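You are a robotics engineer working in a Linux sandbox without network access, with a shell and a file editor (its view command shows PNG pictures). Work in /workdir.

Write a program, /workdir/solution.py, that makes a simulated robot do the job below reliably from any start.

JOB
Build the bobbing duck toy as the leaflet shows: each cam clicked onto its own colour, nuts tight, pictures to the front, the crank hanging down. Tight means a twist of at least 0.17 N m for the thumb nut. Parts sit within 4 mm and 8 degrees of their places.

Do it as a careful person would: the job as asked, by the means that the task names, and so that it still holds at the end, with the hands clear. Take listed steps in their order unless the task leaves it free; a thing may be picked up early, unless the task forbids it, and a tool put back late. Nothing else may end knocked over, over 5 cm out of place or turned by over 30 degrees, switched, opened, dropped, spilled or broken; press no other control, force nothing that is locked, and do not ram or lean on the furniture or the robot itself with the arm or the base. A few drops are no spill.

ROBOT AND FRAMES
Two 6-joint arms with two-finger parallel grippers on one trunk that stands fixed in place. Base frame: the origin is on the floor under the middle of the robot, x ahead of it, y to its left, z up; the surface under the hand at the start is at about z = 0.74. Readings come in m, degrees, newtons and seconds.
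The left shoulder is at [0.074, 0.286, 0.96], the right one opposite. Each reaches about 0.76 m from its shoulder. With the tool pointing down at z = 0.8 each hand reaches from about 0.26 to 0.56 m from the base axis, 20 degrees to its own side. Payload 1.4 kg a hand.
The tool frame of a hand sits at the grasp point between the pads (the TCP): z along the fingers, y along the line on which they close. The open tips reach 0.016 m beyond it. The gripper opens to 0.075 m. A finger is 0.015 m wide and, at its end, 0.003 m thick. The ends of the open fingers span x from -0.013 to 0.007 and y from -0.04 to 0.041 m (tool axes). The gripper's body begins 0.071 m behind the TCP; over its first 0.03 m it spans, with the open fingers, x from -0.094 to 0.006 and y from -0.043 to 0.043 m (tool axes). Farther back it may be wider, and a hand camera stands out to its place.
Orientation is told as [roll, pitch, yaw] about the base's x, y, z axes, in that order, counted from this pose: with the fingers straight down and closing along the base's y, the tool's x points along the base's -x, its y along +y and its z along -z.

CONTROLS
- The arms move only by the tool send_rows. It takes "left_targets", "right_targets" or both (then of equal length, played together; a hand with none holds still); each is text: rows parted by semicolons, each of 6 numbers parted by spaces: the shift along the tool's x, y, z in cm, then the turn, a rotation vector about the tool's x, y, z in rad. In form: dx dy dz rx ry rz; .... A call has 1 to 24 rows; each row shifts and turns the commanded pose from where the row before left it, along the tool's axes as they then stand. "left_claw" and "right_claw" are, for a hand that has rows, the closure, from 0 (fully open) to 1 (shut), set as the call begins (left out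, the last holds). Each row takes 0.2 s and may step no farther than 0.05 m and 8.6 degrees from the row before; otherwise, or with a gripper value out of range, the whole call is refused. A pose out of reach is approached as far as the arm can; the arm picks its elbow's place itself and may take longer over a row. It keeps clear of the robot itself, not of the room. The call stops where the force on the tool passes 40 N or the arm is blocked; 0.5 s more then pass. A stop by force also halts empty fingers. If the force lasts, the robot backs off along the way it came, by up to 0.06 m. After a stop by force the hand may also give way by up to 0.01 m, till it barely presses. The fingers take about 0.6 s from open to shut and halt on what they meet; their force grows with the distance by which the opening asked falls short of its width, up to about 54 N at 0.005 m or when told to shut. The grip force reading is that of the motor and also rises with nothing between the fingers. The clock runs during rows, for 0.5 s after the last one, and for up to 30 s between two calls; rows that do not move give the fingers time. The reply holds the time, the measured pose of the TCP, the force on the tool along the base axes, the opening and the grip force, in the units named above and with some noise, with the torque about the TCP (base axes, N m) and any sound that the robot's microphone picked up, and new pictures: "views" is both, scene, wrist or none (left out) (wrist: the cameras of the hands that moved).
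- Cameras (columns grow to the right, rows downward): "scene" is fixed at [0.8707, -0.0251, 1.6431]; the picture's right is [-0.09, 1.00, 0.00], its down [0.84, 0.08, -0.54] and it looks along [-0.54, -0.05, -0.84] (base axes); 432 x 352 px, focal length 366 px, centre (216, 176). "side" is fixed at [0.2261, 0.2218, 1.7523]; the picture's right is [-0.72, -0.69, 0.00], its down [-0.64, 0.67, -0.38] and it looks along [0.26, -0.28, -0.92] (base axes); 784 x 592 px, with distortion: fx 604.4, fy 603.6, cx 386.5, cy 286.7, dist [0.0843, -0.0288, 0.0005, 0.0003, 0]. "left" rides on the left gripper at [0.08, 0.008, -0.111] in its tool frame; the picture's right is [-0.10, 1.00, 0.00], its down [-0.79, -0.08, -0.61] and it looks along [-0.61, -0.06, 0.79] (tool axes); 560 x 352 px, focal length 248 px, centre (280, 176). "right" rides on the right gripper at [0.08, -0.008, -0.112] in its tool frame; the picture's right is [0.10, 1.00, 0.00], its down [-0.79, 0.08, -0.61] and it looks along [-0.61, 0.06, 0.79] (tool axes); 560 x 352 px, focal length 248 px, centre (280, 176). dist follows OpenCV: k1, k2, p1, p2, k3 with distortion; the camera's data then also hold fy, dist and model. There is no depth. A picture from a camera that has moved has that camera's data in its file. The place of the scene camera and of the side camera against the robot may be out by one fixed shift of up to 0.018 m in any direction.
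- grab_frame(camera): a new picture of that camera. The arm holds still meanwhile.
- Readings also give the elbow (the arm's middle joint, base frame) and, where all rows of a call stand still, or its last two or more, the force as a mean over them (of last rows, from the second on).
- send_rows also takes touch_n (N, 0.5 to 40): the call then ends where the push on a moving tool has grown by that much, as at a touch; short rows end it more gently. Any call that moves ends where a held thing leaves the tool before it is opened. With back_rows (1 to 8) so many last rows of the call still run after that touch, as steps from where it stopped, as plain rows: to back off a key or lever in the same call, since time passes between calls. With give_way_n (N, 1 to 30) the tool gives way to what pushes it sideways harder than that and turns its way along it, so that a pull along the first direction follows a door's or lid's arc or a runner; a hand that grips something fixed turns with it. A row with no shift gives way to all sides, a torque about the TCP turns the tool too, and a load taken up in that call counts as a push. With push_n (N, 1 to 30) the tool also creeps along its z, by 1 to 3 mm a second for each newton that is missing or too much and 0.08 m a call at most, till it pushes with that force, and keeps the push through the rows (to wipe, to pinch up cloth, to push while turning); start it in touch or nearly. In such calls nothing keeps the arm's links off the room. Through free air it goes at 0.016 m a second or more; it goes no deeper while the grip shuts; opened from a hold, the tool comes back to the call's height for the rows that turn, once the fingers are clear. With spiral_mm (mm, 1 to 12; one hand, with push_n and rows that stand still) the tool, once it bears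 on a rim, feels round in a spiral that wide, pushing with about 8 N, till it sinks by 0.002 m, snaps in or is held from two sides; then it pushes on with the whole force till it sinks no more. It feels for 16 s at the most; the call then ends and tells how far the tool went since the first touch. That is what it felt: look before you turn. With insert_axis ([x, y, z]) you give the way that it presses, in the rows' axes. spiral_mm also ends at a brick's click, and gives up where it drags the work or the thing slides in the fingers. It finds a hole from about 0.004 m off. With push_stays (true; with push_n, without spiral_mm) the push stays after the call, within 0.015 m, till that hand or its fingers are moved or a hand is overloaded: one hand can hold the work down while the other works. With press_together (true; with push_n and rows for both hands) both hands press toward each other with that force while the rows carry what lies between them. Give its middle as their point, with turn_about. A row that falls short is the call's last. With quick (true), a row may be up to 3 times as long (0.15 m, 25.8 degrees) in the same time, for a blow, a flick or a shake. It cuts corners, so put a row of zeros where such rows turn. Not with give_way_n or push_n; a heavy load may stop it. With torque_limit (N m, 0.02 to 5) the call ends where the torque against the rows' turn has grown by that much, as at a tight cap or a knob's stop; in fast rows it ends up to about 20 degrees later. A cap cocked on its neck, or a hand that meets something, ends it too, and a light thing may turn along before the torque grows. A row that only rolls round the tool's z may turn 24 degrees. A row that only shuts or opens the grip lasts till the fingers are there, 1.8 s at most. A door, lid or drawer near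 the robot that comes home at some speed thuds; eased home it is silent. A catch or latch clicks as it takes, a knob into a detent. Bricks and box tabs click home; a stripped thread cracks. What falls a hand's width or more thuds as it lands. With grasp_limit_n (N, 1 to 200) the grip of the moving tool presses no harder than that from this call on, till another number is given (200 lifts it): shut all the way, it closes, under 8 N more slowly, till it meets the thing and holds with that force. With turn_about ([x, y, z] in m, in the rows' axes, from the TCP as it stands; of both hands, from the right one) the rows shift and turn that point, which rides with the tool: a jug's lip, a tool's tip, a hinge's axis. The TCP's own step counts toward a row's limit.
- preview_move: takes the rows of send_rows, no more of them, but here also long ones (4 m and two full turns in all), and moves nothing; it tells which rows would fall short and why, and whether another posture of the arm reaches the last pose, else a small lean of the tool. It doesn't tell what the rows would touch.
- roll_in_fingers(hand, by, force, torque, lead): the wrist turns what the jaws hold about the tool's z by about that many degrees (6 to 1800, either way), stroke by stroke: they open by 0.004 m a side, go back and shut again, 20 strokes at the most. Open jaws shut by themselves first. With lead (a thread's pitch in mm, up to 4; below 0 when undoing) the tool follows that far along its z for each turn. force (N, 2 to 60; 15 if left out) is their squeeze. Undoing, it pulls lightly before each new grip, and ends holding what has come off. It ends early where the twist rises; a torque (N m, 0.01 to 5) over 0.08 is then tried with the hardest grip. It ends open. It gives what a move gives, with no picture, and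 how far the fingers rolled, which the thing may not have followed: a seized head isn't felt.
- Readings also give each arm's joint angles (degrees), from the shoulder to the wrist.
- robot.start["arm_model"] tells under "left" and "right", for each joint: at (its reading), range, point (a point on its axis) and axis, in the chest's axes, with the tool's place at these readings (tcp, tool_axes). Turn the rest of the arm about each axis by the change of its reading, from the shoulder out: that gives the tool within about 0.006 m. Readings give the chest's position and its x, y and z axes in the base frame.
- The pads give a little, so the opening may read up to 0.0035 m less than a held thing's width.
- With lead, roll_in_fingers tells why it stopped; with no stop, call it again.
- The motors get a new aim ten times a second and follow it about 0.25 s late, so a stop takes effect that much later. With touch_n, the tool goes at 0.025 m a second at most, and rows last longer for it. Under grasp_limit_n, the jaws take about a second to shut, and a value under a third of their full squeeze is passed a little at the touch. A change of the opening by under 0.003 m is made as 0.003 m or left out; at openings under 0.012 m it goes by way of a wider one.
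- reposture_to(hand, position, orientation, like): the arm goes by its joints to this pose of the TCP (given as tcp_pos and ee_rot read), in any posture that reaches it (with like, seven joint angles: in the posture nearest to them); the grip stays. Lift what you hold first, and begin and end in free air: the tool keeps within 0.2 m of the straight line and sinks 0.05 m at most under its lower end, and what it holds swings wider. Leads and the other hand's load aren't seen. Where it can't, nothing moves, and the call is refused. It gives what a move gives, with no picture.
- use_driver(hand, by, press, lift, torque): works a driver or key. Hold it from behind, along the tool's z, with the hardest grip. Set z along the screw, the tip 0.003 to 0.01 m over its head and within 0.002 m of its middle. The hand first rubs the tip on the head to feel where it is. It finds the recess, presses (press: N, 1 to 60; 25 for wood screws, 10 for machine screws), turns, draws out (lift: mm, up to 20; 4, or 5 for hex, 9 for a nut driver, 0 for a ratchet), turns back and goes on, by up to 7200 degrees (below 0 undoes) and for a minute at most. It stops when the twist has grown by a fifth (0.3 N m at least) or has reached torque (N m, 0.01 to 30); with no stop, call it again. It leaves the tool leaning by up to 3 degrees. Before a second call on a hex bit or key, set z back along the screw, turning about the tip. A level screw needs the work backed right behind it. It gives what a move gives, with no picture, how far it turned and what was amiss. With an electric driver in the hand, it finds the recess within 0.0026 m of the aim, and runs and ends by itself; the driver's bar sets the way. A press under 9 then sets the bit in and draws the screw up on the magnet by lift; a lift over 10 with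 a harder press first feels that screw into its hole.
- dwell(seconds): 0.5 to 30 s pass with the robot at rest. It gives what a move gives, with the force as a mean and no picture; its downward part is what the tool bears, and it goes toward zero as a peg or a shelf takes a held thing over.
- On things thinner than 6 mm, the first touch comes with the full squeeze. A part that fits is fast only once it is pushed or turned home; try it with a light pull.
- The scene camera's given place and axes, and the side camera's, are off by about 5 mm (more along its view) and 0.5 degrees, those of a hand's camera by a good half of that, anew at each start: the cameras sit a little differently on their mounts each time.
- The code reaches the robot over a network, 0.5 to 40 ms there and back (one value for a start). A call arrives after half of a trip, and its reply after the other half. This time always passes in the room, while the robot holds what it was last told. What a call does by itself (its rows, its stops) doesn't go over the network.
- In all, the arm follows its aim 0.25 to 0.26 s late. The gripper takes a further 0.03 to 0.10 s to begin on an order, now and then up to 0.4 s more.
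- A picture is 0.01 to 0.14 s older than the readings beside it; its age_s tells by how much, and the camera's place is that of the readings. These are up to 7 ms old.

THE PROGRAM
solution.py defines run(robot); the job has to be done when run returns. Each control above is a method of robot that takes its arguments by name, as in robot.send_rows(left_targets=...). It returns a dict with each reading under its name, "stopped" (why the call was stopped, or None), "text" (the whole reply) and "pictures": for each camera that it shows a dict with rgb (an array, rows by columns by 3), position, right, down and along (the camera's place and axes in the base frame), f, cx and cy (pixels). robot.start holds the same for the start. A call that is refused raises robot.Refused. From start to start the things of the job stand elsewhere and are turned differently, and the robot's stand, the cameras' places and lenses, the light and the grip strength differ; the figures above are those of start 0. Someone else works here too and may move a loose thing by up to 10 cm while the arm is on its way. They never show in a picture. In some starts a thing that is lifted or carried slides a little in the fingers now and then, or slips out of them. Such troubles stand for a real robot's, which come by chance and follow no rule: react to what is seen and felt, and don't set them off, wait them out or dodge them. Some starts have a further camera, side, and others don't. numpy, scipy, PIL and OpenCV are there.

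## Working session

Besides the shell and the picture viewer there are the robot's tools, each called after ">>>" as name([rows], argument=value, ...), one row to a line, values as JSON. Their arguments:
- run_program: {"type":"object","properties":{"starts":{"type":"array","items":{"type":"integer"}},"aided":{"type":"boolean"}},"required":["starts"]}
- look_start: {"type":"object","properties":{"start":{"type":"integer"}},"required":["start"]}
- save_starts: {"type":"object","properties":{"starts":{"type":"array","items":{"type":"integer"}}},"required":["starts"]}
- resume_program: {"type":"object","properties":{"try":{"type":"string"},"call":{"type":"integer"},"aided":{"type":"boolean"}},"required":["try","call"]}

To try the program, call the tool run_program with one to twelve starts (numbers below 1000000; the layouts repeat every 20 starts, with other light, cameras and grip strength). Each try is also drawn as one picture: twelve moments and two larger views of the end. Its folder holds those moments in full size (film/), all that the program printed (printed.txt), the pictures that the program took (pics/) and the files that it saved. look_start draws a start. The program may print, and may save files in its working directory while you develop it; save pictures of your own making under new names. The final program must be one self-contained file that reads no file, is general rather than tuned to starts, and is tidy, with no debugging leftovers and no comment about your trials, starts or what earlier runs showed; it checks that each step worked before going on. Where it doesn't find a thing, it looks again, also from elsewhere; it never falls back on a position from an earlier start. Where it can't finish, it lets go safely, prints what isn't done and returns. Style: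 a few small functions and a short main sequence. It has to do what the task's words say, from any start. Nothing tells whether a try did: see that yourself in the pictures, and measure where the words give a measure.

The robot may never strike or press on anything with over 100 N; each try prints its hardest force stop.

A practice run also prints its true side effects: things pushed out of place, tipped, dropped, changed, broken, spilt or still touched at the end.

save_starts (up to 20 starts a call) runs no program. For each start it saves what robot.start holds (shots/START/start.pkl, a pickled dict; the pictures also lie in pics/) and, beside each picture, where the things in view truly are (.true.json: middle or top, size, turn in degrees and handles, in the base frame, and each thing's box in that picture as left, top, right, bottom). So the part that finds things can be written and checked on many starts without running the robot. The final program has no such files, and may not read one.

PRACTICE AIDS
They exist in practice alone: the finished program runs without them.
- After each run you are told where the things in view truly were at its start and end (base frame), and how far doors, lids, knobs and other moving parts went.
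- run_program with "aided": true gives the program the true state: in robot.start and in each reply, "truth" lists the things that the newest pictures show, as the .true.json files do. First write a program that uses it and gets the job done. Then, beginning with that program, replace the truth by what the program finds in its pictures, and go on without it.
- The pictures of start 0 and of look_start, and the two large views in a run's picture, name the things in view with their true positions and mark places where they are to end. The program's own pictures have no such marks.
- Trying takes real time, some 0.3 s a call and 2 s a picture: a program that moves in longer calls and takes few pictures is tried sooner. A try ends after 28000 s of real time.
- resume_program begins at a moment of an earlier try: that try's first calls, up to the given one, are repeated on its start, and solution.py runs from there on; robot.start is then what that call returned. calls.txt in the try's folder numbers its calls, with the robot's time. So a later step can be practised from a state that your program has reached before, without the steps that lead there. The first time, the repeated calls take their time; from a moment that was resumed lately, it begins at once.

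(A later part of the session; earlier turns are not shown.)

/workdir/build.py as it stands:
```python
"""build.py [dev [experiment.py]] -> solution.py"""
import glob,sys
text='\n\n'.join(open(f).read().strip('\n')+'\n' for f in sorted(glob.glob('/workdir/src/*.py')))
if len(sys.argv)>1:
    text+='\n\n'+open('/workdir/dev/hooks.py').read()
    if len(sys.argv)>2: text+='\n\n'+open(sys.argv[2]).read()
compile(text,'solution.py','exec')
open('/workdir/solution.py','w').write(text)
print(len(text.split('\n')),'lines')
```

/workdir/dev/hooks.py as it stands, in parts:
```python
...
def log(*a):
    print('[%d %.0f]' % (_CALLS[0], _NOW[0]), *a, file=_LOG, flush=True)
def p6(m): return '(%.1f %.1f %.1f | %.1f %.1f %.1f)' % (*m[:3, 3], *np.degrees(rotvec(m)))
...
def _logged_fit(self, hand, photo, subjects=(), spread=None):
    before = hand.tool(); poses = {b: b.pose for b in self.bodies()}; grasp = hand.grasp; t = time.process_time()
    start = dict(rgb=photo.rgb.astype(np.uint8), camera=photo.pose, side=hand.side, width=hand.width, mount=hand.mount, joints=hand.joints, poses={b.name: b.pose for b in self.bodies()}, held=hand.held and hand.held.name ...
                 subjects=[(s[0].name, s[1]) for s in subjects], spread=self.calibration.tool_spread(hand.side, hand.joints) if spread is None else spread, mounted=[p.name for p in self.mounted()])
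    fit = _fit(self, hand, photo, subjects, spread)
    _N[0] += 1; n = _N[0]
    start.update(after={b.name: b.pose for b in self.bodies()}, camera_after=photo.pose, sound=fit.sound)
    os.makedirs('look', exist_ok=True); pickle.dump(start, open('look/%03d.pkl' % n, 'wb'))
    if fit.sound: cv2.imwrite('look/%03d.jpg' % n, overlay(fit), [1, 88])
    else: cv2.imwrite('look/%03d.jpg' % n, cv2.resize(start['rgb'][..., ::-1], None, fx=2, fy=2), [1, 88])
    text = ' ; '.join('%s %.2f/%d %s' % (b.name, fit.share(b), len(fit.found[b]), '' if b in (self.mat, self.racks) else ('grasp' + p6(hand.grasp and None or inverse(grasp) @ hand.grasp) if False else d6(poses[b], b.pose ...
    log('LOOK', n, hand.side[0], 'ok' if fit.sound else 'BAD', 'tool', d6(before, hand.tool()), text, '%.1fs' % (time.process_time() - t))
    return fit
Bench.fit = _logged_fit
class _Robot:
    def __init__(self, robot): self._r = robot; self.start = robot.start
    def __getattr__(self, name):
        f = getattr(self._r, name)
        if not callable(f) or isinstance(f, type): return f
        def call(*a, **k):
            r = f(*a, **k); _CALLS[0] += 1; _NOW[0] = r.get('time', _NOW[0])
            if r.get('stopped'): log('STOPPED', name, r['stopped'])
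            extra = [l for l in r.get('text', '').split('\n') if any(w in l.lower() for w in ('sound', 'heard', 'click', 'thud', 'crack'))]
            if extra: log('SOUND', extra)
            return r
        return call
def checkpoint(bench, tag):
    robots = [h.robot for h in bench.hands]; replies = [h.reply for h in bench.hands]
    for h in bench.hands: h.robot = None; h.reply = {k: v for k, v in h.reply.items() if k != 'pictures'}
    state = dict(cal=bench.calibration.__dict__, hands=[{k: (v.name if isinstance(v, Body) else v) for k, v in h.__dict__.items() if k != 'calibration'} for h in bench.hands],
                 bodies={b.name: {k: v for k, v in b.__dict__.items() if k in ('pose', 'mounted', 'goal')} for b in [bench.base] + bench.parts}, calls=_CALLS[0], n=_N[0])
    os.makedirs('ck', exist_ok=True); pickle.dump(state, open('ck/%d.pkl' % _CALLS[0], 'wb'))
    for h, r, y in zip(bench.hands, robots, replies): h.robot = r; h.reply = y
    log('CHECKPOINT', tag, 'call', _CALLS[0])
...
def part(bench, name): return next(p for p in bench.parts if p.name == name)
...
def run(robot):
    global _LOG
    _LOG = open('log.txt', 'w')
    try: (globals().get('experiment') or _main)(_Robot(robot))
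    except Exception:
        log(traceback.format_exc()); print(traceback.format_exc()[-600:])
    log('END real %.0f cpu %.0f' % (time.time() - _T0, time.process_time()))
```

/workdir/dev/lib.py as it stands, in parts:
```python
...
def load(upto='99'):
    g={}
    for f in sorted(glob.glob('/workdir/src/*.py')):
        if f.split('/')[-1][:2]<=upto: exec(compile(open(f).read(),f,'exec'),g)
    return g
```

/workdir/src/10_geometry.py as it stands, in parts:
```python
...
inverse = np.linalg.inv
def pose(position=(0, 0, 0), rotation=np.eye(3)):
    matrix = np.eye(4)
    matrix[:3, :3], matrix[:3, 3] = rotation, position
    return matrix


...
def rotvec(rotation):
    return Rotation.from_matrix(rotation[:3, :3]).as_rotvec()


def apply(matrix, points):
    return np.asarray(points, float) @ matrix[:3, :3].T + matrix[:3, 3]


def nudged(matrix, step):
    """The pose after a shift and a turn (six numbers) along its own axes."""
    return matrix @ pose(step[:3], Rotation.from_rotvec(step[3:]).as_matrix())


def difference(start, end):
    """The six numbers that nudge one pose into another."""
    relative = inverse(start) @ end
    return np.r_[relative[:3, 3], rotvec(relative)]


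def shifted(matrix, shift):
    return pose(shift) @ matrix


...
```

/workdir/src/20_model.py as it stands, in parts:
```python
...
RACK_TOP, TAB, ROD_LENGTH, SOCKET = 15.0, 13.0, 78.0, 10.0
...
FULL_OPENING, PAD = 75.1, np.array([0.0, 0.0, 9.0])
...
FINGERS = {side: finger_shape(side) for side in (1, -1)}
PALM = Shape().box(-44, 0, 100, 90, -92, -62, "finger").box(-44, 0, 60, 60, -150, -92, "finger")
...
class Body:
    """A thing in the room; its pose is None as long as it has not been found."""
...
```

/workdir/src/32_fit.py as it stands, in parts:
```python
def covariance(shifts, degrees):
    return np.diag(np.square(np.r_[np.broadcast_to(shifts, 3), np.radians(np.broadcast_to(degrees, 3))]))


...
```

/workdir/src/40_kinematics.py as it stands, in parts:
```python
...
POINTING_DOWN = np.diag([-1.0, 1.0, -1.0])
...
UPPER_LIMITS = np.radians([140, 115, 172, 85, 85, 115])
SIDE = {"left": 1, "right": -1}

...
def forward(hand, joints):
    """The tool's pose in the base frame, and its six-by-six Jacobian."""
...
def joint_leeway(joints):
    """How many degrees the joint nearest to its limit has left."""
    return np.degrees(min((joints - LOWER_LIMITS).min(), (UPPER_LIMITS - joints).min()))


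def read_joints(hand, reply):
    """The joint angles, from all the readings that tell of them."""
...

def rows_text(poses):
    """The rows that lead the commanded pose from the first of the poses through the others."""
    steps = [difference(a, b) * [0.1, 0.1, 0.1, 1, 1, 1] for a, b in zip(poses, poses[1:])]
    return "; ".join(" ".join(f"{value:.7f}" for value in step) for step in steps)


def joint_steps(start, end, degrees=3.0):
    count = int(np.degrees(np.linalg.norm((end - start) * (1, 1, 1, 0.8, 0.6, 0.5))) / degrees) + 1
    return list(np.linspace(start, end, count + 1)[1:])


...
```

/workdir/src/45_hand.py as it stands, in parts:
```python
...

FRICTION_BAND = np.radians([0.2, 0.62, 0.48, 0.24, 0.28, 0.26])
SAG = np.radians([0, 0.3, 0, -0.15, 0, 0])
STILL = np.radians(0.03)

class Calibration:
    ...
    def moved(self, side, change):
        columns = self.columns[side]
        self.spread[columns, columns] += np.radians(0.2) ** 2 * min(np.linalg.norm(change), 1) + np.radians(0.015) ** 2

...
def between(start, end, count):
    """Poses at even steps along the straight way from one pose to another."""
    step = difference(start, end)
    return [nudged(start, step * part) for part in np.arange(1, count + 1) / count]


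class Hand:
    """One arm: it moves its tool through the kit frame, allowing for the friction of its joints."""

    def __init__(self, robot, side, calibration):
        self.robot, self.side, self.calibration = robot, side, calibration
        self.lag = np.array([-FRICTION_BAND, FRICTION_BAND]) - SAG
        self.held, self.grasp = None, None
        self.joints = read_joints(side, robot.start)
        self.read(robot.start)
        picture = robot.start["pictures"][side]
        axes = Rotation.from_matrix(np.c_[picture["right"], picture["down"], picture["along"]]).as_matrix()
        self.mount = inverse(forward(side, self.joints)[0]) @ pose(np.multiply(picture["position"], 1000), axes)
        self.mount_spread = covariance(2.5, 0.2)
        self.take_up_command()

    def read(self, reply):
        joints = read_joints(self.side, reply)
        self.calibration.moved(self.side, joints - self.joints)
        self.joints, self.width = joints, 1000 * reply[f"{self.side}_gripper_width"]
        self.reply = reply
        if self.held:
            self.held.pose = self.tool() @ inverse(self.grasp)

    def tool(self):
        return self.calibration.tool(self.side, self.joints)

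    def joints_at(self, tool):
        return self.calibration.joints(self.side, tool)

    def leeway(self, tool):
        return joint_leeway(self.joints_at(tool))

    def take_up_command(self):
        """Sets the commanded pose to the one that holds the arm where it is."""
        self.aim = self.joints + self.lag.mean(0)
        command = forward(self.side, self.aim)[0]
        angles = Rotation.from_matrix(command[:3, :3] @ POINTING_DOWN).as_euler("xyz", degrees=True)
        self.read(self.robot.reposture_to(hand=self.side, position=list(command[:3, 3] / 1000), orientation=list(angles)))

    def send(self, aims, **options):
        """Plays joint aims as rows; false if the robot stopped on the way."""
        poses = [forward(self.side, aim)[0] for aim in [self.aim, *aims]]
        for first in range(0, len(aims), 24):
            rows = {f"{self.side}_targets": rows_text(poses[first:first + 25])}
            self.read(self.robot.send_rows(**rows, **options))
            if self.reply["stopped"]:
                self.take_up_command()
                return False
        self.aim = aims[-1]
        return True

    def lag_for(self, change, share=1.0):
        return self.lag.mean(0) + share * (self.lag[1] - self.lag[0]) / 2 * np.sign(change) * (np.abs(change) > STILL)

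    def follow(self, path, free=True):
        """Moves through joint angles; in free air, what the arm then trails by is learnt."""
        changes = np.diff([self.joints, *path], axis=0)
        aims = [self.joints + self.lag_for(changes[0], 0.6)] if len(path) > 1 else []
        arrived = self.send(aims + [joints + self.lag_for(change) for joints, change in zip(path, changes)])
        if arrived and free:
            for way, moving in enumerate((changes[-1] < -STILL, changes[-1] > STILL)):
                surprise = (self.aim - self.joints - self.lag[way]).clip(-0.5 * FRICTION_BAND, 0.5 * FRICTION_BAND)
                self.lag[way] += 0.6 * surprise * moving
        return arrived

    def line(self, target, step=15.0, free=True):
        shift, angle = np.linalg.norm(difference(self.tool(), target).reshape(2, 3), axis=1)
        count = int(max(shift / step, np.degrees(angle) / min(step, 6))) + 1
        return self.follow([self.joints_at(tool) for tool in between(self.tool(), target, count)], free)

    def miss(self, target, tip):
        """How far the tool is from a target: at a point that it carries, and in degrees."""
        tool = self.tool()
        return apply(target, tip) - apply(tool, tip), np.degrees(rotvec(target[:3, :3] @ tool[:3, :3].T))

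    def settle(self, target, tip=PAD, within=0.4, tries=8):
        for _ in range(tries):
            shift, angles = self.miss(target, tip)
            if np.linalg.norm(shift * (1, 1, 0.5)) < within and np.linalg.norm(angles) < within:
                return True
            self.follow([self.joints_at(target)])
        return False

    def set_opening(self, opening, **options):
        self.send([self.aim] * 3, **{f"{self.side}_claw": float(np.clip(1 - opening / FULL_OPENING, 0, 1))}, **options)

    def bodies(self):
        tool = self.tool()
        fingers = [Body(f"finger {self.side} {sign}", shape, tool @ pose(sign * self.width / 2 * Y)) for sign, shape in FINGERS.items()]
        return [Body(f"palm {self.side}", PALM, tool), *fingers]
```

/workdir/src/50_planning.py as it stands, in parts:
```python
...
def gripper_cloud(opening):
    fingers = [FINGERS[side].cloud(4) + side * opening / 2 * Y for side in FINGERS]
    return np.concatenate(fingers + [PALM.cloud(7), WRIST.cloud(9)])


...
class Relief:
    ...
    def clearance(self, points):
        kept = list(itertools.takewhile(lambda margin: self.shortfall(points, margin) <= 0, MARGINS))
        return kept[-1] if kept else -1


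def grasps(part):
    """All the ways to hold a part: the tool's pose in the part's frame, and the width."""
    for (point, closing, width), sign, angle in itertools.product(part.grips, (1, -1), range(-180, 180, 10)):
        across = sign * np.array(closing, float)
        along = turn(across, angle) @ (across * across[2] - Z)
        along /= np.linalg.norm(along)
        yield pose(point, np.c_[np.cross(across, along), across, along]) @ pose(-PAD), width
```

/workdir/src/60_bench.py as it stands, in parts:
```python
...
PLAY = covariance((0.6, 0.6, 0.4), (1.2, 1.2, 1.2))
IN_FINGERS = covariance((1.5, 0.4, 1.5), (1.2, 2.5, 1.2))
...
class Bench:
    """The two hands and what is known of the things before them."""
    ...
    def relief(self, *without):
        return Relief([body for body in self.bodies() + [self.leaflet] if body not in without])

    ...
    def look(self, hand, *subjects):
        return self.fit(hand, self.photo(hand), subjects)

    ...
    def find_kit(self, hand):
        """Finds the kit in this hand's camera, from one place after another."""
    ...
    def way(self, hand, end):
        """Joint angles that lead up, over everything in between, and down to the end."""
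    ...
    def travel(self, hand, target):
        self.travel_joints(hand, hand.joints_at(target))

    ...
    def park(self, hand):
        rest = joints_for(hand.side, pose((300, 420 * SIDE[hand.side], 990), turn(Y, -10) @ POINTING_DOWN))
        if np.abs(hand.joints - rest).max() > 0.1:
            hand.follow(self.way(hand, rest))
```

>>> run_program(starts=[0])

```text
start 0: the program ran to its end; ended at 180 s after 66 calls; force stops 0; side effects: none; picture: runs/011_start0/film.png
truly, at the start (base frame, m): side cheek middle [0.534, 0.26, 0.792], turned -90.0 degrees; side cheek middle [0.534, 0.16, 0.792], turned -90.0 degrees; crankshaft middle [0.529, -0.061, 0.778], turned -90.0 degrees; pond deck middle [0.274, -0.06, 0.757], turned -90.0 degrees; push rod middle [0.534, -0.27, 0.789], turned -90.0 degrees; rod duck middle [0.374, -0.259, 0.765], turned -90.0 degrees; push rod middle [0.534, -0.33, 0.789], turned -90.0 degrees; rod duck middle [0.368, -0.314, 0.765], turned 160.0 degrees; push rod middle [0.534, -0.39, 0.789], turned -90.0 degrees; rod duck middle [0.374, -0.403, 0.765], turned -90.0 degrees; teal wave crest middle [0.399, 0.23, 0.767], turned -90.0 degrees; blue wave crest middle [0.464, 0.23, 0.772], turned -90.0 degrees; bulrush middle [0.329, 0.275, 0.793], turned -90.0 degrees; bulrush middle [0.329, 0.145, 0.793], turned -90.0 degrees; card frog middle [0.329, 0.21, 0.774], turned -90.0 degrees; red cam middle [0.459, -0.395, 0.765], turned -90.0 degrees
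truly, at the end (base frame, m): side cheek middle [0.534, 0.26, 0.792], turned -90.0 degrees; side cheek middle [0.534, 0.16, 0.792], turned -90.0 degrees; crankshaft middle [0.529, -0.061, 0.778], turned -90.0 degrees; pond deck middle [0.274, -0.06, 0.757], turned -90.0 degrees; push rod middle [0.534, -0.27, 0.789], turned -90.0 degrees; rod duck middle [0.374, -0.259, 0.765], turned -90.0 degrees; push rod middle [0.534, -0.33, 0.789], turned -90.0 degrees; rod duck middle [0.368, -0.314, 0.765], turned 160.0 degrees; push rod middle [0.534, -0.39, 0.789], turned -90.0 degrees; rod duck middle [0.374, -0.403, 0.765], turned -90.0 degrees; teal wave crest middle [0.399, 0.23, 0.767], turned -90.0 degrees; blue wave crest middle [0.464, 0.23, 0.772], turned -90.0 degrees; bulrush middle [0.329, 0.275, 0.793], turned -90.0 degrees; bulrush middle [0.329, 0.145, 0.793], turned -90.0 degrees; card frog middle [0.329, 0.21, 0.774], turned -90.0 degrees; red cam middle [0.459, -0.395, 0.765], turned -90.0 degrees
```

```bash
cd /workdir && cat > tmp/t.py <<'E'
import pickle,numpy as np
np.set_printoptions(precision=2,suppress=True,linewidth=200)
D=pickle.load(open('runs/011_start0/rec.pkl','rb'))
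for k,a in D.items():
    a=np.array(a); print(k)
    if k[0]=='rot': print(a[:,5],a[:,11]); continue
    for r in a: print('  aim %.2f'%r[0],'aim-q',r[:6]-r[6:12], 'q',r[6:12] if k=='stair' else '')
E
python3 tmp/t.py
```

```text
('rot', 0.0014)
[-1.73 -3.46 -5.19 -6.92 -8.66] [-1.36 -2.98 -4.87 -6.8  -8.36]
('rot', 0.00024)
[-0.3  -0.59 -0.89 -1.18 -1.48] [-0.18 -0.19 -0.49 -0.57 -0.81]
stair
  aim 0.15 aim-q [ 0.26  0.51 -0.09  0.17 -0.02  0.13] q [-0.1  -0.36  0.24 -0.03  0.16  0.02]
  aim 0.31 aim-q [0.32 0.48 0.02 0.15 0.01 0.05] q [-0.   -0.2   0.32  0.11  0.27  0.24]
  aim 0.46 aim-q [ 0.31  0.67 -0.14  0.44  0.09  0.19] q [ 0.15 -0.2   0.55  0.05  0.35  0.26]
  aim 0.62 aim-q [0.3  0.43 0.04 0.21 0.03 0.12] q [0.32 0.18 0.54 0.42 0.55 0.48]
  aim 0.75 aim-q [ 0.21  0.53 -0.06  0.34  0.19  0.26] q [0.54 0.2  0.83 0.39 0.58 0.51]
  aim 0.89 aim-q [ 0.37  0.62 -0.16  0.43  0.07  0.28] q [0.52 0.24 1.12 0.43 0.84 0.61]
  aim 1.03 aim-q [ 0.15  0.51 -0.1   0.2  -0.07  0.11] q [0.88 0.56 1.12 0.87 1.14 0.94]
  aim 1.19 aim-q [0.12 0.57 0.03 0.24 0.14 0.27] q [1.07 0.63 1.16 0.97 1.08 0.94]
  aim 1.35 aim-q [ 0.17  0.62 -0.35  0.41  0.15  0.4 ] q [1.18 0.72 1.72 0.93 1.2  0.95]
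  aim 1.50 aim-q [ 0.28  0.56 -0.22  0.17  0.05  0.41] q [1.22 0.93 1.73 1.31 1.45 1.11]
  aim 1.35 aim-q [ 0.15  0.41 -0.37  0.05 -0.05  0.14] q [1.2  0.93 1.72 1.31 1.4  1.22]
  aim 1.19 aim-q [ 0.09  0.29 -0.57  0.1  -0.15 -0.02] q [1.1  0.93 1.75 1.12 1.36 1.22]
  aim 1.04 aim-q [-0.01  0.14 -0.39 -0.04 -0.22 -0.17] q [1.05 0.92 1.42 1.12 1.29 1.21]
  aim 0.89 aim-q [-0.09  0.02 -0.38  0.03 -0.22 -0.13] q [0.98 0.86 1.31 0.84 1.14 1.02]
  aim 0.74 aim-q [-0.17 -0.17 -0.51 -0.02 -0.3  -0.22] q [0.91 0.91 1.26 0.76 1.07 1.01]
  aim 0.61 aim-q [-0.23 -0.28 -0.65 -0.11 -0.46 -0.39] q [0.84 0.89 1.24 0.73 1.04 0.99]
  aim 0.46 aim-q [-0.24 -0.41 -0.51 -0.08 -0.34 -0.28] q [0.7  0.88 0.93 0.56 0.78 0.74]
  aim 0.31 aim-q [-0.22 -0.57 -0.48 -0.17 -0.18 -0.14] q [0.54 0.84 0.81 0.45 0.46 0.44]
  aim 0.16 aim-q [-0.25 -0.67 -0.48 -0.19 -0.08 -0.22] q [0.41 0.81 0.65 0.33 0.22 0.37]
  aim 0.00 aim-q [-0.25 -0.77 -0.37 -0.24 -0.14 -0.31] q [0.25 0.78 0.35 0.25 0.14 0.31]
  aim -0.15 aim-q [-0.1  -0.72 -0.41 -0.29 -0.17 -0.19] q [-0.05  0.58  0.24  0.16  0.03  0.04]
  aim -0.30 aim-q [-0.22 -0.77 -0.16 -0.33 -0.12 -0.29] q [-0.09  0.48 -0.16  0.06 -0.16 -0.01]
  aim -0.45 aim-q [-0.2  -0.73 -0.24 -0.3  -0.19 -0.44] q [-0.25  0.27 -0.2  -0.17 -0.26 -0.01]
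  aim -0.60 aim-q [-0.25 -0.73 -0.19 -0.43 -0.35 -0.22] q [-0.35  0.11 -0.39 -0.19 -0.23 -0.38]
  aim -0.74 aim-q [-0.15 -0.77 -0.43 -0.39 -0.33 -0.17] q [-0.59  0.04 -0.36 -0.33 -0.45 -0.6 ]
  aim -0.90 aim-q [-0.26 -0.53 -0.44 -0.19 -0.37 -0.33] q [-0.64 -0.34 -0.5  -0.67 -0.54 -0.57]
wait
  aim -0.90 aim-q [-0.24 -0.52 -0.43 -0.19 -0.39 -0.29] q 
  aim -0.90 aim-q [-0.22 -0.54 -0.36 -0.22 -0.38 -0.3 ] q 
  aim -0.90 aim-q [-0.21 -0.54 -0.17 -0.23 -0.29 -0.32] q 
deg1
  aim 0.10 aim-q [ 0.05 -0.06  0.01 -0.02  0.07  0.04] q 
  aim 0.91 aim-q [ 0.14 -0.11  0.12  0.06  0.    0.02] q 
  aim -1.62 aim-q [ 0.06 -0.02 -0.03  0.22  0.15 -0.  ] q 
  aim 0.29 aim-q [ 0.09 -0.18 -0.04  0.11  0.08  0.05] q 
  aim 0.64 aim-q [ 0.07 -0.09  0.29 -0.2   0.09 -0.08] q 
  aim -0.70 aim-q [ 0.04 -0.18  0.    0.16 -0.23  0.01] q 
  aim -0.45 aim-q [-0.01 -0.03 -0.07  0.03  0.15 -0.06] q 
  aim 0.93 aim-q [-0.13 -0.03 -0.02  0.09  0.09 -0.06] q 
deg2
  aim 1.26 aim-q [ 0.13  0.08 -0.22  0.1  -0.03 -0.16] q 
  aim -0.91 aim-q [-0.19 -0.25  0.12 -0.15  0.13  0.09] q 
  aim -0.30 aim-q [ 0.02 -0.21  0.08 -0.19  0.05  0.02] q 
  aim 1.11 aim-q [ 0.06 -0.16  0.11  0.06 -0.08  0.1 ] q 
  aim 0.70 aim-q [-0.11  0.01 -0.08 -0.12 -0.02  0.12] q 
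  aim 0.02 aim-q [ 0.01  0.05 -0.02 -0.14  0.07 -0.05] q 
  aim -0.89 aim-q [-0.02 -0.35  0.03  0.1   0.1  -0.16] q 
  aim -0.20 aim-q [-0.05 -0.06 -0.06 -0.02  0.11  0.03] q 
oneway
  aim 0.31 aim-q [0.14 0.71 0.25 0.44 0.44 0.28] q 
  aim 0.09 aim-q [0.1  0.71 0.09 0.34 0.34 0.36] q 
  aim -1.36 aim-q [0.26 0.81 0.12 0.38 0.13 0.09] q 
  aim 0.68 aim-q [0.12 0.73 0.06 0.17 0.11 0.36] q 
  aim 0.76 aim-q [ 0.19  0.24  0.54 -0.02  0.21  0.25] q 
  aim -0.80 aim-q [ 0.11  0.76 -0.13  0.29  0.24  0.32] q 
  aim 0.45 aim-q [0.14 0.46 0.33 0.12 0.4  0.17] q 
  aim -1.45 aim-q [0.06 0.61 0.36 0.18 0.09 0.31] q 
```

```bash
cd /workdir && python3 - <<'E'
import re
s=open('src/40_kinematics.py').read()
a=s.index('def rows_text'); b=s.index('def joint_steps')
s=s[:a]+'''def rows_text(command, poses):
    """The rows that lead the commanded pose through the poses, and the pose that they leave it in."""
    rows = []
    for place in poses:
        step = np.round(difference(command, place) / ROW_UNITS * ROW_RESOLUTION) / ROW_RESOLUTION
        command = nudged(command, step * ROW_UNITS)
        rows.append(" ".join(f"{value:.4f}" for value in step))
    return "; ".join(rows), command


'''+s[b:]
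s=s.replace('SIDE = {','ROW_UNITS, ROW_RESOLUTION = np.repeat([10.0, 1.0], 3), np.repeat([100, 10000], 3)\nSIDE = {')
open('src/40_kinematics.py','w').write(s)
s=open('src/45_hand.py').read()
a=s.index('class Hand:')
s=s[:a]+'''class Hand:
    """One arm: it moves its tool through the kit frame, allowing for the friction of its joints."""

    def __init__(self, robot, side, calibration):
        self.robot, self.side, self.calibration = robot, side, calibration
        self.sag = np.zeros(6)
        self.held, self.grasp = None, None
        self.joints = read_joints(side, robot.start)
        self.read(robot.start)
        picture = robot.start["pictures"][side]
        axes = Rotation.from_matrix(np.c_[picture["right"], picture["down"], picture["along"]]).as_matrix()
        self.mount = inverse(forward(side, self.joints)[0]) @ pose(np.multiply(picture["position"], 1000), axes)
        self.mount_spread = covariance(2.5, 0.2)
        self.take_up_command()

    def read(self, reply):
        joints = read_joints(self.side, reply)
        self.calibration.moved(self.side, joints - self.joints)
        self.joints, self.width = joints, 1000 * reply[f"{self.side}_gripper_width"]
        self.reply = reply
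        if self.held:
            self.held.pose = self.tool() @ inverse(self.grasp)

    def tool(self):
        return self.calibration.tool(self.side, self.joints)

    def joints_at(self, tool):
        return self.calibration.joints(self.side, tool)

    def leeway(self, tool):
        return joint_leeway(self.joints_at(tool))

    def take_up_command(self):
        """Sets the commanded pose to the one that holds the arm where it is."""
        self.aim = self.joints + self.sag
        self.command = forward(self.side, self.aim)[0]
        angles = Rotation.from_matrix(self.command[:3, :3] @ POINTING_DOWN).as_euler("xyz", degrees=True)
        self.read(self.robot.reposture_to(hand=self.side, position=list(self.command[:3, 3] / 1000), orientation=list(angles)))

    def send(self, aims, **options):
        """Plays joint aims as rows; false if the robot stopped on the way."""
        for first in range(0, len(aims), 24):
            rows, command = rows_text(self.command, [forward(self.side, aim)[0] for aim in aims[first:first + 24]])
            self.read(self.robot.send_rows(**{f"{self.side}_targets": rows}, **options))
            if self.reply["stopped"]:
                self.take_up_command()
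                return False
            self.command = command
        self.aim = aims[-1]
        return True

    def lead(self, change, share=1.0):
        """How far ahead of the joints the aim has to be to keep them moving that way."""
        return self.sag + share * FRICTION_BAND * np.sign(change) * (np.abs(change) > STILL)

    def follow(self, path, **options):
        changes = np.diff([self.joints, *path], axis=0)
        aims = [self.joints + self.lead(changes[0], 0.6)] if len(path) > 1 else []
        return self.send(aims + [joints + self.lead(change) for joints, change in zip(path, changes)], **options)

    def line(self, target, step=15.0, **options):
        shift, angle = np.linalg.norm(difference(self.tool(), target).reshape(2, 3), axis=1)
        count = int(max(shift / step, np.degrees(angle) / min(step, 6))) + 1
        return self.follow([self.joints_at(tool) for tool in between(self.tool(), target, count)], **options)

    def miss(self, target, tip):
        """How far the tool is from a target: at a point that it carries, and in degrees."""
        tool = self.tool()
        return apply(target, tip) - apply(tool, tip), np.degrees(rotvec(target[:3, :3] @ tool[:3, :3].T))

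    def jacobian(self, tip):
        """How a point that the tool carries moves and turns with each joint, in the kit's axes."""
        place, jacobian = forward(self.side, self.joints + self.calibration.offsets[self.side])
        jacobian[:3] += np.cross(jacobian[3:].T, place[:3, :3] @ tip).T
        return np.kron(np.eye(2), self.calibration.kit[:3, :3].T) @ jacobian

    def settle(self, target, tip=PAD, within=(0.4, 0.4, 1.0, 0.6, 0.6, 0.5), tries=8):
        """Closes in on a target in free air, each time by those joints that help more than they scatter."""
        for _ in range(tries):
            miss = np.concatenate(self.miss(target, tip)) / within
            if np.abs(miss).max() < 1:
                return True
            slopes = self.jacobian(tip) * np.repeat([1, np.degrees(1)], 3)[:, None] / np.reshape(within, (6, 1))
            options = []
            for moving in map(np.array, itertools.product((0, 1), repeat=6)):
                change = np.linalg.lstsq(slopes * moving, miss, rcond=None)[0]
                cost = np.sum((miss - slopes @ change) ** 2) + np.sum((slopes * moving * SCATTER) ** 2)
                options.append((cost + 1e9 * (not moving.any()), change))
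            change = min(options, key=lambda option: option[0])[1]
            before = self.joints
            self.follow([before + change])
            self.sag += 0.3 * (before + change - self.joints) * (np.abs(self.joints - before) > STILL) * (np.abs(change) > STILL)
        return False

    def set_opening(self, opening, **options):
        self.send([self.joints + self.sag] * 3, **{f"{self.side}_claw": float(np.clip(1 - opening / FULL_OPENING, 0, 1))}, **options)

    def bodies(self):
        tool = self.tool()
        fingers = [Body(f"finger {self.side} {sign}", shape, tool @ pose(sign * self.width / 2 * Y)) for sign, shape in FINGERS.items()]
        return [Body(f"palm {self.side}", PALM, tool), *fingers]
'''
s=s.replace('''FRICTION_BAND = np.radians([0.2, 0.62, 0.48, 0.24, 0.28, 0.26])
SAG = np.radians([0, 0.3, 0, -0.15, 0, 0])
STILL = np.radians(0.03)''','''FRICTION_BAND = np.radians([0.2, 0.62, 0.33, 0.27, 0.24, 0.26])
SCATTER = np.radians([0.07, 0.1, 0.15, 0.1, 0.1, 0.09])
STILL = np.radians(0.02)''')
open('src/45_hand.py','w').write(s)
s=open('dev/hooks.py').read()
s=s.replace('class _Robot:','''_REC = []
_send = Hand.send
def _logged_send(self, aims, **options):
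    before = self.joints; ok = _send(self, aims, **options); r = self.reply; s = self.side
    _REC.append(dict(call=_CALLS[0], side=s, aims=np.array(aims), before=before, joints=self.joints, force=r[s + '_ft_force'], mean=r.get(s + '_mean force'), torque=r[s + '_wrist_torque'], width=self.width, grip=r[s + '_finger_force'], ok=ok, held=self.held and self.held.name, tool=self.tool(), options=options))
    return ok
Hand.send = _logged_send
def snap(name, hand, bench=None):
    hand.send([hand.aim], views='wrist'); p = hand.reply['pictures'][hand.side]
    pickle.dump(dict(picture=p, camera=hand.tool() @ hand.mount, tool=hand.tool(), width=hand.width, grasp=hand.grasp), open(name + '.pkl', 'wb')); cv2.imwrite(name + '.png', p['rgb'][..., ::-1])
class _Robot:''')
s=s.replace("    log('END real","    pickle.dump(_REC, open('rec.pkl', 'wb'))\n    log('END real")
s=s.replace("open('look/%03d.pkl' % n, 'wb'))","open('look/%03d.pkl' % n, 'wb'))")
open('dev/hooks.py','w').write(s)
E
cat > src/70_handling.py <<'E'
# ------------------------------------------------------------------ handling

SPARE_OPENING = 14.0


class Plan:
    """One way to carry a part: the hand, its pose on the part, and where the part is to go."""

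    def __init__(self, hand, grasp, width, goal):
        self.hand, self.grasp, self.width, self.goal = hand, grasp, width, goal

    def opening(self):
        return min(self.width + SPARE_OPENING, FULL_OPENING)


def plans_for(bench, part, goals, depth):
    """The ways to take a part from where it is to one of the goals, the best first."""
    here = bench.relief()
    there = bench.relief(part)
    rated = []
    for rank, grasp, width in grasps(part):
        taking = part.pose @ grasp
        if taking[2, 2] > -0.5:
            continue
        room = None
        for hand, goal in itertools.product(bench.hands, goals):
            placing = goal @ grasp
            leeway = min(hand.leeway(shifted(tool, lift * Z)) for tool, top in ((taking, 25), (placing, depth + 8)) for lift in (0, top))
            if leeway < 0 or placing[2, 2] > -0.5:
                continue
            plan = Plan(hand, grasp, width, goal)
            if room is None:
                room = here.clearance(apply(taking, gripper_cloud(round(plan.opening()))))
            least = min(room - 1, there.clearance(apply(placing, gripper_cloud(round(min(width + 6, FULL_OPENING))))))
            if least >= 1:
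                lean = np.degrees(np.arccos(-max(taking[2, 2], placing[2, 2]).clip(-1, 1)))
                rated.append((min(leeway, 8) + 1.5 * min(least, 5) - 0.06 * lean - 3 * rank, plan))
    return [plan for _, plan in sorted(rated, key=lambda pair: -pair[0])]
E
python3 - <<'E'
s=open('/workdir/src/50_planning.py').read()
s=s.replace('''the tool's pose in the part's frame, and the width."""
    for (point, closing, width), sign, angle in itertools.product(part.grips, (1, -1), range(-180, 180, 10)):''','''the rank of the grip, the tool's pose in the part's frame, and the width."""
    for (rank, (point, closing, width)), sign, angle in itertools.product(enumerate(part.grips), (1, -1), range(-180, 180, 10)):''')
s=s.replace("        yield pose(point,","        yield rank, pose(point,")
open('/workdir/src/50_planning.py','w').write(s)
E
cat > exp/e4.py <<'E'
def pick(b,p,plan,force=40):
    h=plan.hand
    h.set_opening(plan.opening())
    b.travel(h,shifted(p.pose@plan.grasp,30*Z)); b.look(h,(p,PLAY))
    T=p.pose@plan.grasp
    h.line(shifted(T,12*Z)); h.settle(shifted(T,12*Z),within=(.8,.8,2,1,1,1)); b.look(h,(p,PLAY)); T=p.pose@plan.grasp
    h.line(T,6); log('at grasp',*h.miss(T,PAD)); h.settle(T,within=(.6,.6,1,1,1,1)); log('settled',*h.miss(T,PAD))
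    h.set_opening(0,grasp_limit_n=force); log('width',h.width,h.reply[h.side+'_finger_force']); h.send([h.aim]*3); log('width',h.width,h.reply[h.side+'_finger_force'],*h.miss(T,PAD))
    b.look(h,(p,PLAY))
    h.held,h.grasp=p,inverse(p.pose)@h.tool()
    h.line(shifted(h.tool(),30*Z),5); log('lifted width',h.width)
    b.look(h,(p,IN_FINGERS))
def experiment(robot):
    b=Bench(robot); L,R=b.hands
    b.park(R); b.find_kit(L)
    p=b.parts[0]; t=time.process_time()
    plan=plans_for(b,p,[b.base.pose@p.goal@s for s in p.symmetries],p.depth)[0]; log('plan',plan.hand.side,p6(plan.grasp),plan.width,p6(plan.goal),time.process_time()-t)
    h=plan.hand; pick(b,p,plan); checkpoint(b,'held')
    rel=inverse(b.base.pose)@plan.goal
    def target(up,off=(0,0)): return b.base.pose@pose((*off,up))@rel@h.grasp
    def tip(): return apply(inverse(h.grasp),(0,0,-TAB))
    def where(): return p6(inverse(p.goal)@inverse(b.base.pose)@p.pose@inverse(inverse(p.goal)@rel))
    b.travel(h,target(p.depth+12)); b.look(h,(p,IN_FINGERS)); log('hover',where())
    h.line(target(p.depth+3),5); log(h.settle(target(p.depth+3),tip()),where()); b.look(h,(p,IN_FINGERS*.1)); log(where())
    log(h.settle(target(p.depth+3),tip()),where()); checkpoint(b,'hover')
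    for off in ((0,0),(0,0),(0,1),(0,-1),(1,0),(-1,0),(0,2),(0,-2),(2,0),(-2,0),(0,3.5)):
        ok=h.settle(target(p.depth+2,off),tip()); log('TRY',off,ok,where())
        T0=h.tool(); q0=h.joints
        h.line(shifted(T0,-6*Z),2); log('  down 6',where(),h.reply['left_ft_force'])
        h.send([h.joints_at(shifted(T0,-12*Z))+h.lead(h.joints_at(shifted(T0,-12*Z))-q0)]*2); log('  down 12',where(),h.reply['left_ft_force'])
        if off==(0,3.5):
            for d in (16,20,25,30): h.send([h.joints_at(shifted(T0,-d*Z))]*3); log('  down',d,where(),h.reply['left_ft_force'])
        b.look(h,(p,IN_FINGERS*.1)); log('  seen',where())
        h.line(target(p.depth+4),4)
E
python3 build.py dev exp/e4.py
```

```text
1258 lines
```

>>> run_program(starts=[0])

```text
start 0: the program ran to its end; ended at 164 s after 168 calls; force stops 0; side effects: cheek is still touched; picture: runs/012_start0/film.png
truly, at the start (base frame, m): side cheek middle [0.534, 0.26, 0.792], turned -90.0 degrees; side cheek middle [0.534, 0.16, 0.792], turned -90.0 degrees; crankshaft middle [0.529, -0.061, 0.778], turned -90.0 degrees; pond deck middle [0.274, -0.06, 0.757], turned -90.0 degrees; push rod middle [0.534, -0.27, 0.789], turned -90.0 degrees; rod duck middle [0.374, -0.259, 0.765], turned -90.0 degrees; push rod middle [0.534, -0.33, 0.789], turned -90.0 degrees; rod duck middle [0.368, -0.314, 0.765], turned 160.0 degrees; push rod middle [0.534, -0.39, 0.789], turned -90.0 degrees; rod duck middle [0.374, -0.403, 0.765], turned -90.0 degrees; teal wave crest middle [0.399, 0.23, 0.767], turned -90.0 degrees; blue wave crest middle [0.464, 0.23, 0.772], turned -90.0 degrees; bulrush middle [0.329, 0.275, 0.793], turned -90.0 degrees; bulrush middle [0.329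, 0.145, 0.793], turned -90.0 degrees; card frog middle [0.329, 0.21, 0.774], turned -90.0 degrees; red cam middle [0.459, -0.395, 0.765], turned -90.0 degrees
truly, at the end (base frame, m): side cheek middle [0.534, 0.26, 0.792], turned -90.0 degrees; side cheek middle [0.412, -0.166, 0.809], turned -178.0 degrees; crankshaft middle [0.529, -0.061, 0.778], turned -90.0 degrees; pond deck middle [0.274, -0.06, 0.757], turned -90.0 degrees; push rod middle [0.534, -0.27, 0.789], turned -90.0 degrees; rod duck middle [0.374, -0.259, 0.765], turned -90.0 degrees; push rod middle [0.534, -0.33, 0.789], turned -90.0 degrees; rod duck middle [0.368, -0.314, 0.765], turned 160.0 degrees; push rod middle [0.534, -0.39, 0.789], turned -90.0 degrees; rod duck middle [0.374, -0.403, 0.765], turned -90.0 degrees; teal wave crest middle [0.399, 0.23, 0.767], turned -90.0 degrees; blue wave crest middle [0.464, 0.23, 0.772], turned -90.0 degrees; bulrush middle [0.329, 0.275, 0.793], turned -90.0 degrees; bulrush middle [0.329, 0.145, 0.793], turned -90.0 degrees; card frog middle [0.329, 0.21, 0.774], turned -90.0 degrees; red cam middle [0.459, -0.395, 0.765], turned -90.0 degrees
```

```bash
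cd /workdir && cut -c1-230 runs/012*/log.txt | sed 's/ mat .* base/ base/'
```

```text
[5 9] LOOK 1 l ok tool (-2.1 -2.3 1.2 | -0.5 -1.1 1.6) base 0.98/366 (-0.1 0.1 0.0 | -0.0 -0.0 -0.0) 0.3s
[5 9] plan left (0.0 4.5 65.8 | 110.4 110.4 -29.6) 58 (-0.2 -99.9 18.0 | -0.0 -0.0 -0.0) 0.42459987999999993
[8 15] LOOK 2 l ok tool (-1.1 2.8 -1.5 | 0.1 0.0 -0.1) base 0.00/0 (0.0 0.0 0.0 | -0.0 -0.0 -0.0) ; right cheek 0.87/185 (-0.1 0.0 0.1 | 0.0 -0.0 -0.1) 0.3s
[12 19] LOOK 3 l ok tool (0.2 1.1 -0.2 | 0.0 -0.0 0.1) base 0.00/0 (0.0 0.0 0.0 | -0.0 -0.0 -0.0) ; right cheek 0.91/203 (-0.1 0.0 0.1 | 0.0 -0.1 0.0) 0.2s
[13 20] at grasp [-0.18 -0.42 -0.32] [-0.25 -0.19 -0.06]
[13 20] settled [-0.18 -0.42 -0.32] [-0.25 -0.19 -0.06]
[14 22] width 57.1 32.5
[15 23] width 57.1 32.2 [-0.68 -0.81 -0.54] [-0.11 -0.11 -0.09]
[16 24] LOOK 4 l ok tool (0.2 0.4 0.3 | -0.0 -0.0 0.1) base 0.00/0 (0.0 0.0 0.0 | -0.0 -0.0 -0.0) ; right cheek 0.83/182 (-0.1 0.8 0.0 | -0.5 0.3 -0.4) 0.1s
[17 26] lifted width 57.1
[18 27] LOOK 5 l ok tool (-0.3 0.2 -0.7 | 0.0 0.1 0.0) base 0.00/0 (0.0 0.0 0.0 | -0.0 -0.0 -0.0) ; right cheek 0.83/211 (-0.3 0.3 -0.5 | 0.1 -0.5 0.3) 0.2s
[18 27] CHECKPOINT held call 18
[21 34] LOOK 6 l ok tool (0.1 2.1 -3.8 | 0.8 -0.2 0.1) base 0.25/173 (1.0 0.1 0.0 | -0.0 0.0 0.4) ; right cheek 0.93/200 (0.3 3.1 -3.9 | 1.0 -0.2 -0.1) 0.4s
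[21 34] hover (-6.3 9.5 16.2 | 2.4 1.1 -0.3)
[30 42] False (-0.4 -1.2 15.5 | 0.2 -0.2 0.2)
[31 43] LOOK 7 l ok tool (-0.3 -0.1 0.3 | -0.0 0.0 -0.1) base 0.31/201 (-0.7 -1.0 0.0 | -0.0 -0.0 -0.3) ; right cheek 0.91/194 (-0.3 -0.1 0.4 | -0.1 0.0 0.0) 0.2s
[31 43] (0.5 -0.3 15.8 | 0.1 -0.2 0.5)
[39 49] False (0.4 -0.5 16.4 | 0.2 -0.6 -0.4)
[39 49] CHECKPOINT hover call 39
[47 56] TRY (0, 0) False (0.9 -0.8 13.5 | 0.1 -0.9 0.1)
[48 57]   down 6 (1.4 -1.1 13.5 | -0.2 -1.1 0.1) [5.5, -5.8, 4.1]
[49 58]   down 12 (1.5 -1.2 13.2 | -0.3 -1.2 0.2) [2.6, -3.2, 3.4]
[50 58] LOOK 8 l ok tool (0.4 -0.1 0.5 | -0.0 -0.1 0.1) base 0.33/209 (0.1 0.2 -0.0 | -0.0 0.0 0.2) ; right cheek 0.90/197 (0.4 -0.2 0.7 | -0.3 0.0 0.3) 0.3s
[50 58]   seen (1.5 -1.7 13.8 | -0.7 -1.3 0.1)
[59 66] TRY (0, 0) False (0.8 -0.7 14.4 | -0.6 -0.1 0.2)
[60 67]   down 6 (1.0 -1.0 14.1 | -0.6 -0.1 0.2) [3.1, -3.6, 2.8]
[61 68]   down 12 (1.0 -1.2 14.1 | -0.9 -0.3 0.1) [5.5, -4.7, 3.5]
[62 69] LOOK 9 l ok tool (-0.7 -0.4 -0.0 | 0.0 0.0 -0.1) base 0.29/207 (-0.0 -0.0 -0.0 | 0.0 -0.0 0.0) ; right cheek 0.90/211 (-0.6 -0.4 -0.0 | -0.1 -0.1 -0.1) 0.2s
[62 69]   seen (0.0 -1.7 13.5 | -0.9 -0.4 0.0)
[71 76] TRY (0, 1) False (-0.3 0.7 14.4 | 0.2 0.1 -0.1)
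[72 78]   down 6 (-0.4 0.2 13.4 | 0.1 -0.0 -0.2) [-2.3, 3.2, 1.7]
[73 79]   down 12 (-0.0 -0.2 13.3 | -0.1 -0.1 -0.1) [1.6, -1.6, 3.2]
[74 80] LOOK 10 l ok tool (0.3 0.4 0.0 | 0.0 0.0 0.1) base 0.29/189 (0.1 -1.5 0.0 | -0.0 0.0 -0.0) ; right cheek 0.94/209 (0.3 0.4 0.1 | -0.1 -0.0 0.0) 0.2s
[74 80]   seen (0.3 1.6 13.5 | -0.2 -0.2 -0.1)
[78 83] TRY (0, -1) True (-0.4 -1.2 14.2 | -0.4 -0.1 -0.5)
[79 84]   down 6 (-0.4 -1.8 13.6 | -0.6 -0.3 -0.4) [-4.0, 4.6, 2.1]
[80 85]   down 12 (0.6 -1.7 13.6 | -0.8 -0.4 -0.3) [5.6, -6.3, 4.9]
[81 86] LOOK 11 l ok tool (0.3 0.0 0.0 | -0.0 -0.1 0.0) base 0.29/209 (-0.0 0.4 -0.0 | 0.0 0.0 0.1) ; right cheek 0.93/209 (0.4 0.1 -0.0 | 0.1 -0.0 0.1) 0.2s
[81 86]   seen (0.3 -2.1 13.6 | -0.7 -0.4 -0.5)
[90 93] TRY (1, 0) False (-0.3 0.7 13.7 | 0.6 0.4 -0.4)
[91 94]   down 6 (-0.2 -0.1 13.8 | 0.4 0.3 -0.4) [1.6, 0.5, 1.9]
[92 95]   down 12 (-0.2 -0.6 13.6 | 0.2 0.1 -0.4) [3.4, -2.7, 3.6]
[93 96] LOOK 12 l ok tool (-0.4 -0.1 0.1 | -0.0 0.1 -0.1) base 0.25/196 (-0.1 -1.3 0.0 | -0.0 -0.0 0.0) ; right cheek 0.93/211 (-0.5 -0.1 0.1 | 0.0 0.0 -0.1) 0.2s
[93 96]   seen (-0.3 0.7 13.4 | 0.2 0.1 -0.5)
[102 104] TRY (-1, 0) False (0.1 -0.0 14.3 | 0.1 -0.1 -0.0)
[103 105]   down 6 (0.3 -0.5 13.4 | 0.1 -0.1 0.0) [-2.1, 3.5, 2.7]
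[104 106]   down 12 (0.4 -0.4 13.4 | -0.1 -0.2 0.1) [1.7, -1.1, 4.4]
[105 107] LOOK 13 l ok tool (0.0 -0.0 0.1 | -0.0 0.0 -0.0) base 0.29/198 (-0.1 -1.3 0.0 | -0.0 0.0 0.1) ; right cheek 0.92/200 (-0.1 0.0 0.1 | 0.1 0.1 0.1) 0.2s
[105 107]   seen (0.4 0.7 13.5 | -0.0 -0.0 0.0)
[114 114] TRY (0, 2) False (0.5 -0.0 15.0 | 0.4 -0.2 0.4)
[115 115]   down 6 (0.8 -0.3 13.9 | 0.3 -0.3 0.4) [-0.5, 0.5, 3.1]
[116 116]   down 12 (1.4 -0.9 14.0 | 0.1 -0.4 0.4) [1.3, -1.3, 4.5]
[117 117] LOOK 14 l ok tool (0.6 0.4 -0.3 | 0.0 -0.0 0.1) base 0.30/215 (-0.1 0.9 -0.0 | 0.0 0.0 0.4) ; right cheek 0.92/209 (0.6 0.4 -0.4 | 0.1 -0.1 0.1) 0.2s
[117 117]   seen (1.5 -1.4 13.6 | 0.2 -0.5 0.1)
[126 124] TRY (0, -2) False (2.2 -1.6 14.1 | -0.1 -0.4 0.3)
[127 126]   down 6 (2.2 -2.1 13.6 | -0.2 -0.6 0.3) [-2.5, 2.2, 2.5]
[128 127]   down 12 (2.3 -2.2 13.6 | -0.4 -0.8 0.3) [1.9, -2.9, 4.2]
[129 128] LOOK 15 l ok tool (-0.6 -0.5 0.0 | -0.0 0.0 -0.1) base 0.32/212 (-0.3 -0.1 -0.0 | -0.0 0.0 0.2) ; right cheek 0.92/208 (-0.6 -0.5 0.0 | 0.0 -0.0 -0.1) 0.2s
[129 128]   seen (1.7 -2.6 13.6 | -0.3 -0.8 0.0)
[136 134] TRY (2, 0) True (2.3 0.2 14.2 | 0.3 -0.3 0.0)
[137 135]   down 6 (2.3 0.5 13.8 | 0.2 -0.6 0.0) [-0.5, 0.8, 1.6]
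[138 136]   down 12 (2.9 -0.3 13.6 | 0.0 -0.7 0.1) [1.0, -1.8, 3.8]
[139 137] LOOK 16 l ok tool (-0.0 0.0 0.0 | 0.0 0.0 0.0) base 0.29/216 (-0.3 0.1 -0.0 | 0.0 -0.0 0.1) ; right cheek 0.90/215 (-0.0 0.1 0.1 | 0.0 -0.0 0.1) 0.2s
[139 137]   seen (2.9 -0.4 13.7 | 0.1 -0.8 0.0)
[148 144] TRY (-2, 0) False (-1.2 -0.1 14.9 | -0.1 0.6 0.3)
[149 146]   down 6 (0.5 -2.3 13.5 | -0.6 0.3 0.3) [-3.6, 4.2, 0.6]
[150 147]   down 12 (-0.1 -3.0 13.4 | -0.8 0.0 0.2) [2.2, -2.3, 2.7]
[151 148] LOOK 17 l ok tool (0.2 0.2 -0.0 | 0.0 -0.0 0.0) base 0.31/208 (-0.2 -3.3 0.0 | -0.0 0.0 0.2) ; right cheek 0.92/209 (0.3 0.3 -0.1 | 0.1 -0.1 0.0) 0.3s
[151 148]   seen (0.1 0.5 13.3 | -0.8 -0.1 -0.0)
[160 155] TRY (0, 3.5) False (0.3 2.1 15.4 | 0.6 0.2 0.1)
[161 156]   down 6 (1.2 2.5 13.6 | 0.3 -0.1 0.2) [-0.8, 0.7, 2.0]
[162 157]   down 12 (0.8 2.4 13.4 | 0.2 -0.2 0.2) [1.4, -1.7, 3.3]
[163 158]   down 16 (0.7 2.1 13.1 | 0.2 -0.2 0.1) [-0.7, 1.6, 3.3]
[164 159]   down 20 (0.6 1.9 13.0 | 0.1 -0.2 0.2) [1.5, -0.8, 5.4]
[165 160]   down 25 (0.5 1.4 12.7 | -0.1 -0.2 0.2) [1.6, -0.9, 6.5]
[166 162]   down 30 (1.0 -1.6 12.1 | -0.8 -0.2 0.1) [0.0, 1.1, 5.5]
[167 162] LOOK 18 l ok tool (0.9 0.3 1.0 | -0.1 -0.0 0.1) base 0.33/212 (0.3 0.7 0.0 | -0.0 0.0 0.3) ; right cheek 0.80/208 (0.8 0.4 0.8 | 0.0 0.1 -0.1) 0.3s
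[167 162]   seen (1.0 -2.1 12.9 | -0.8 -0.1 -0.3)
[168 164] END real 198 cpu 7
```

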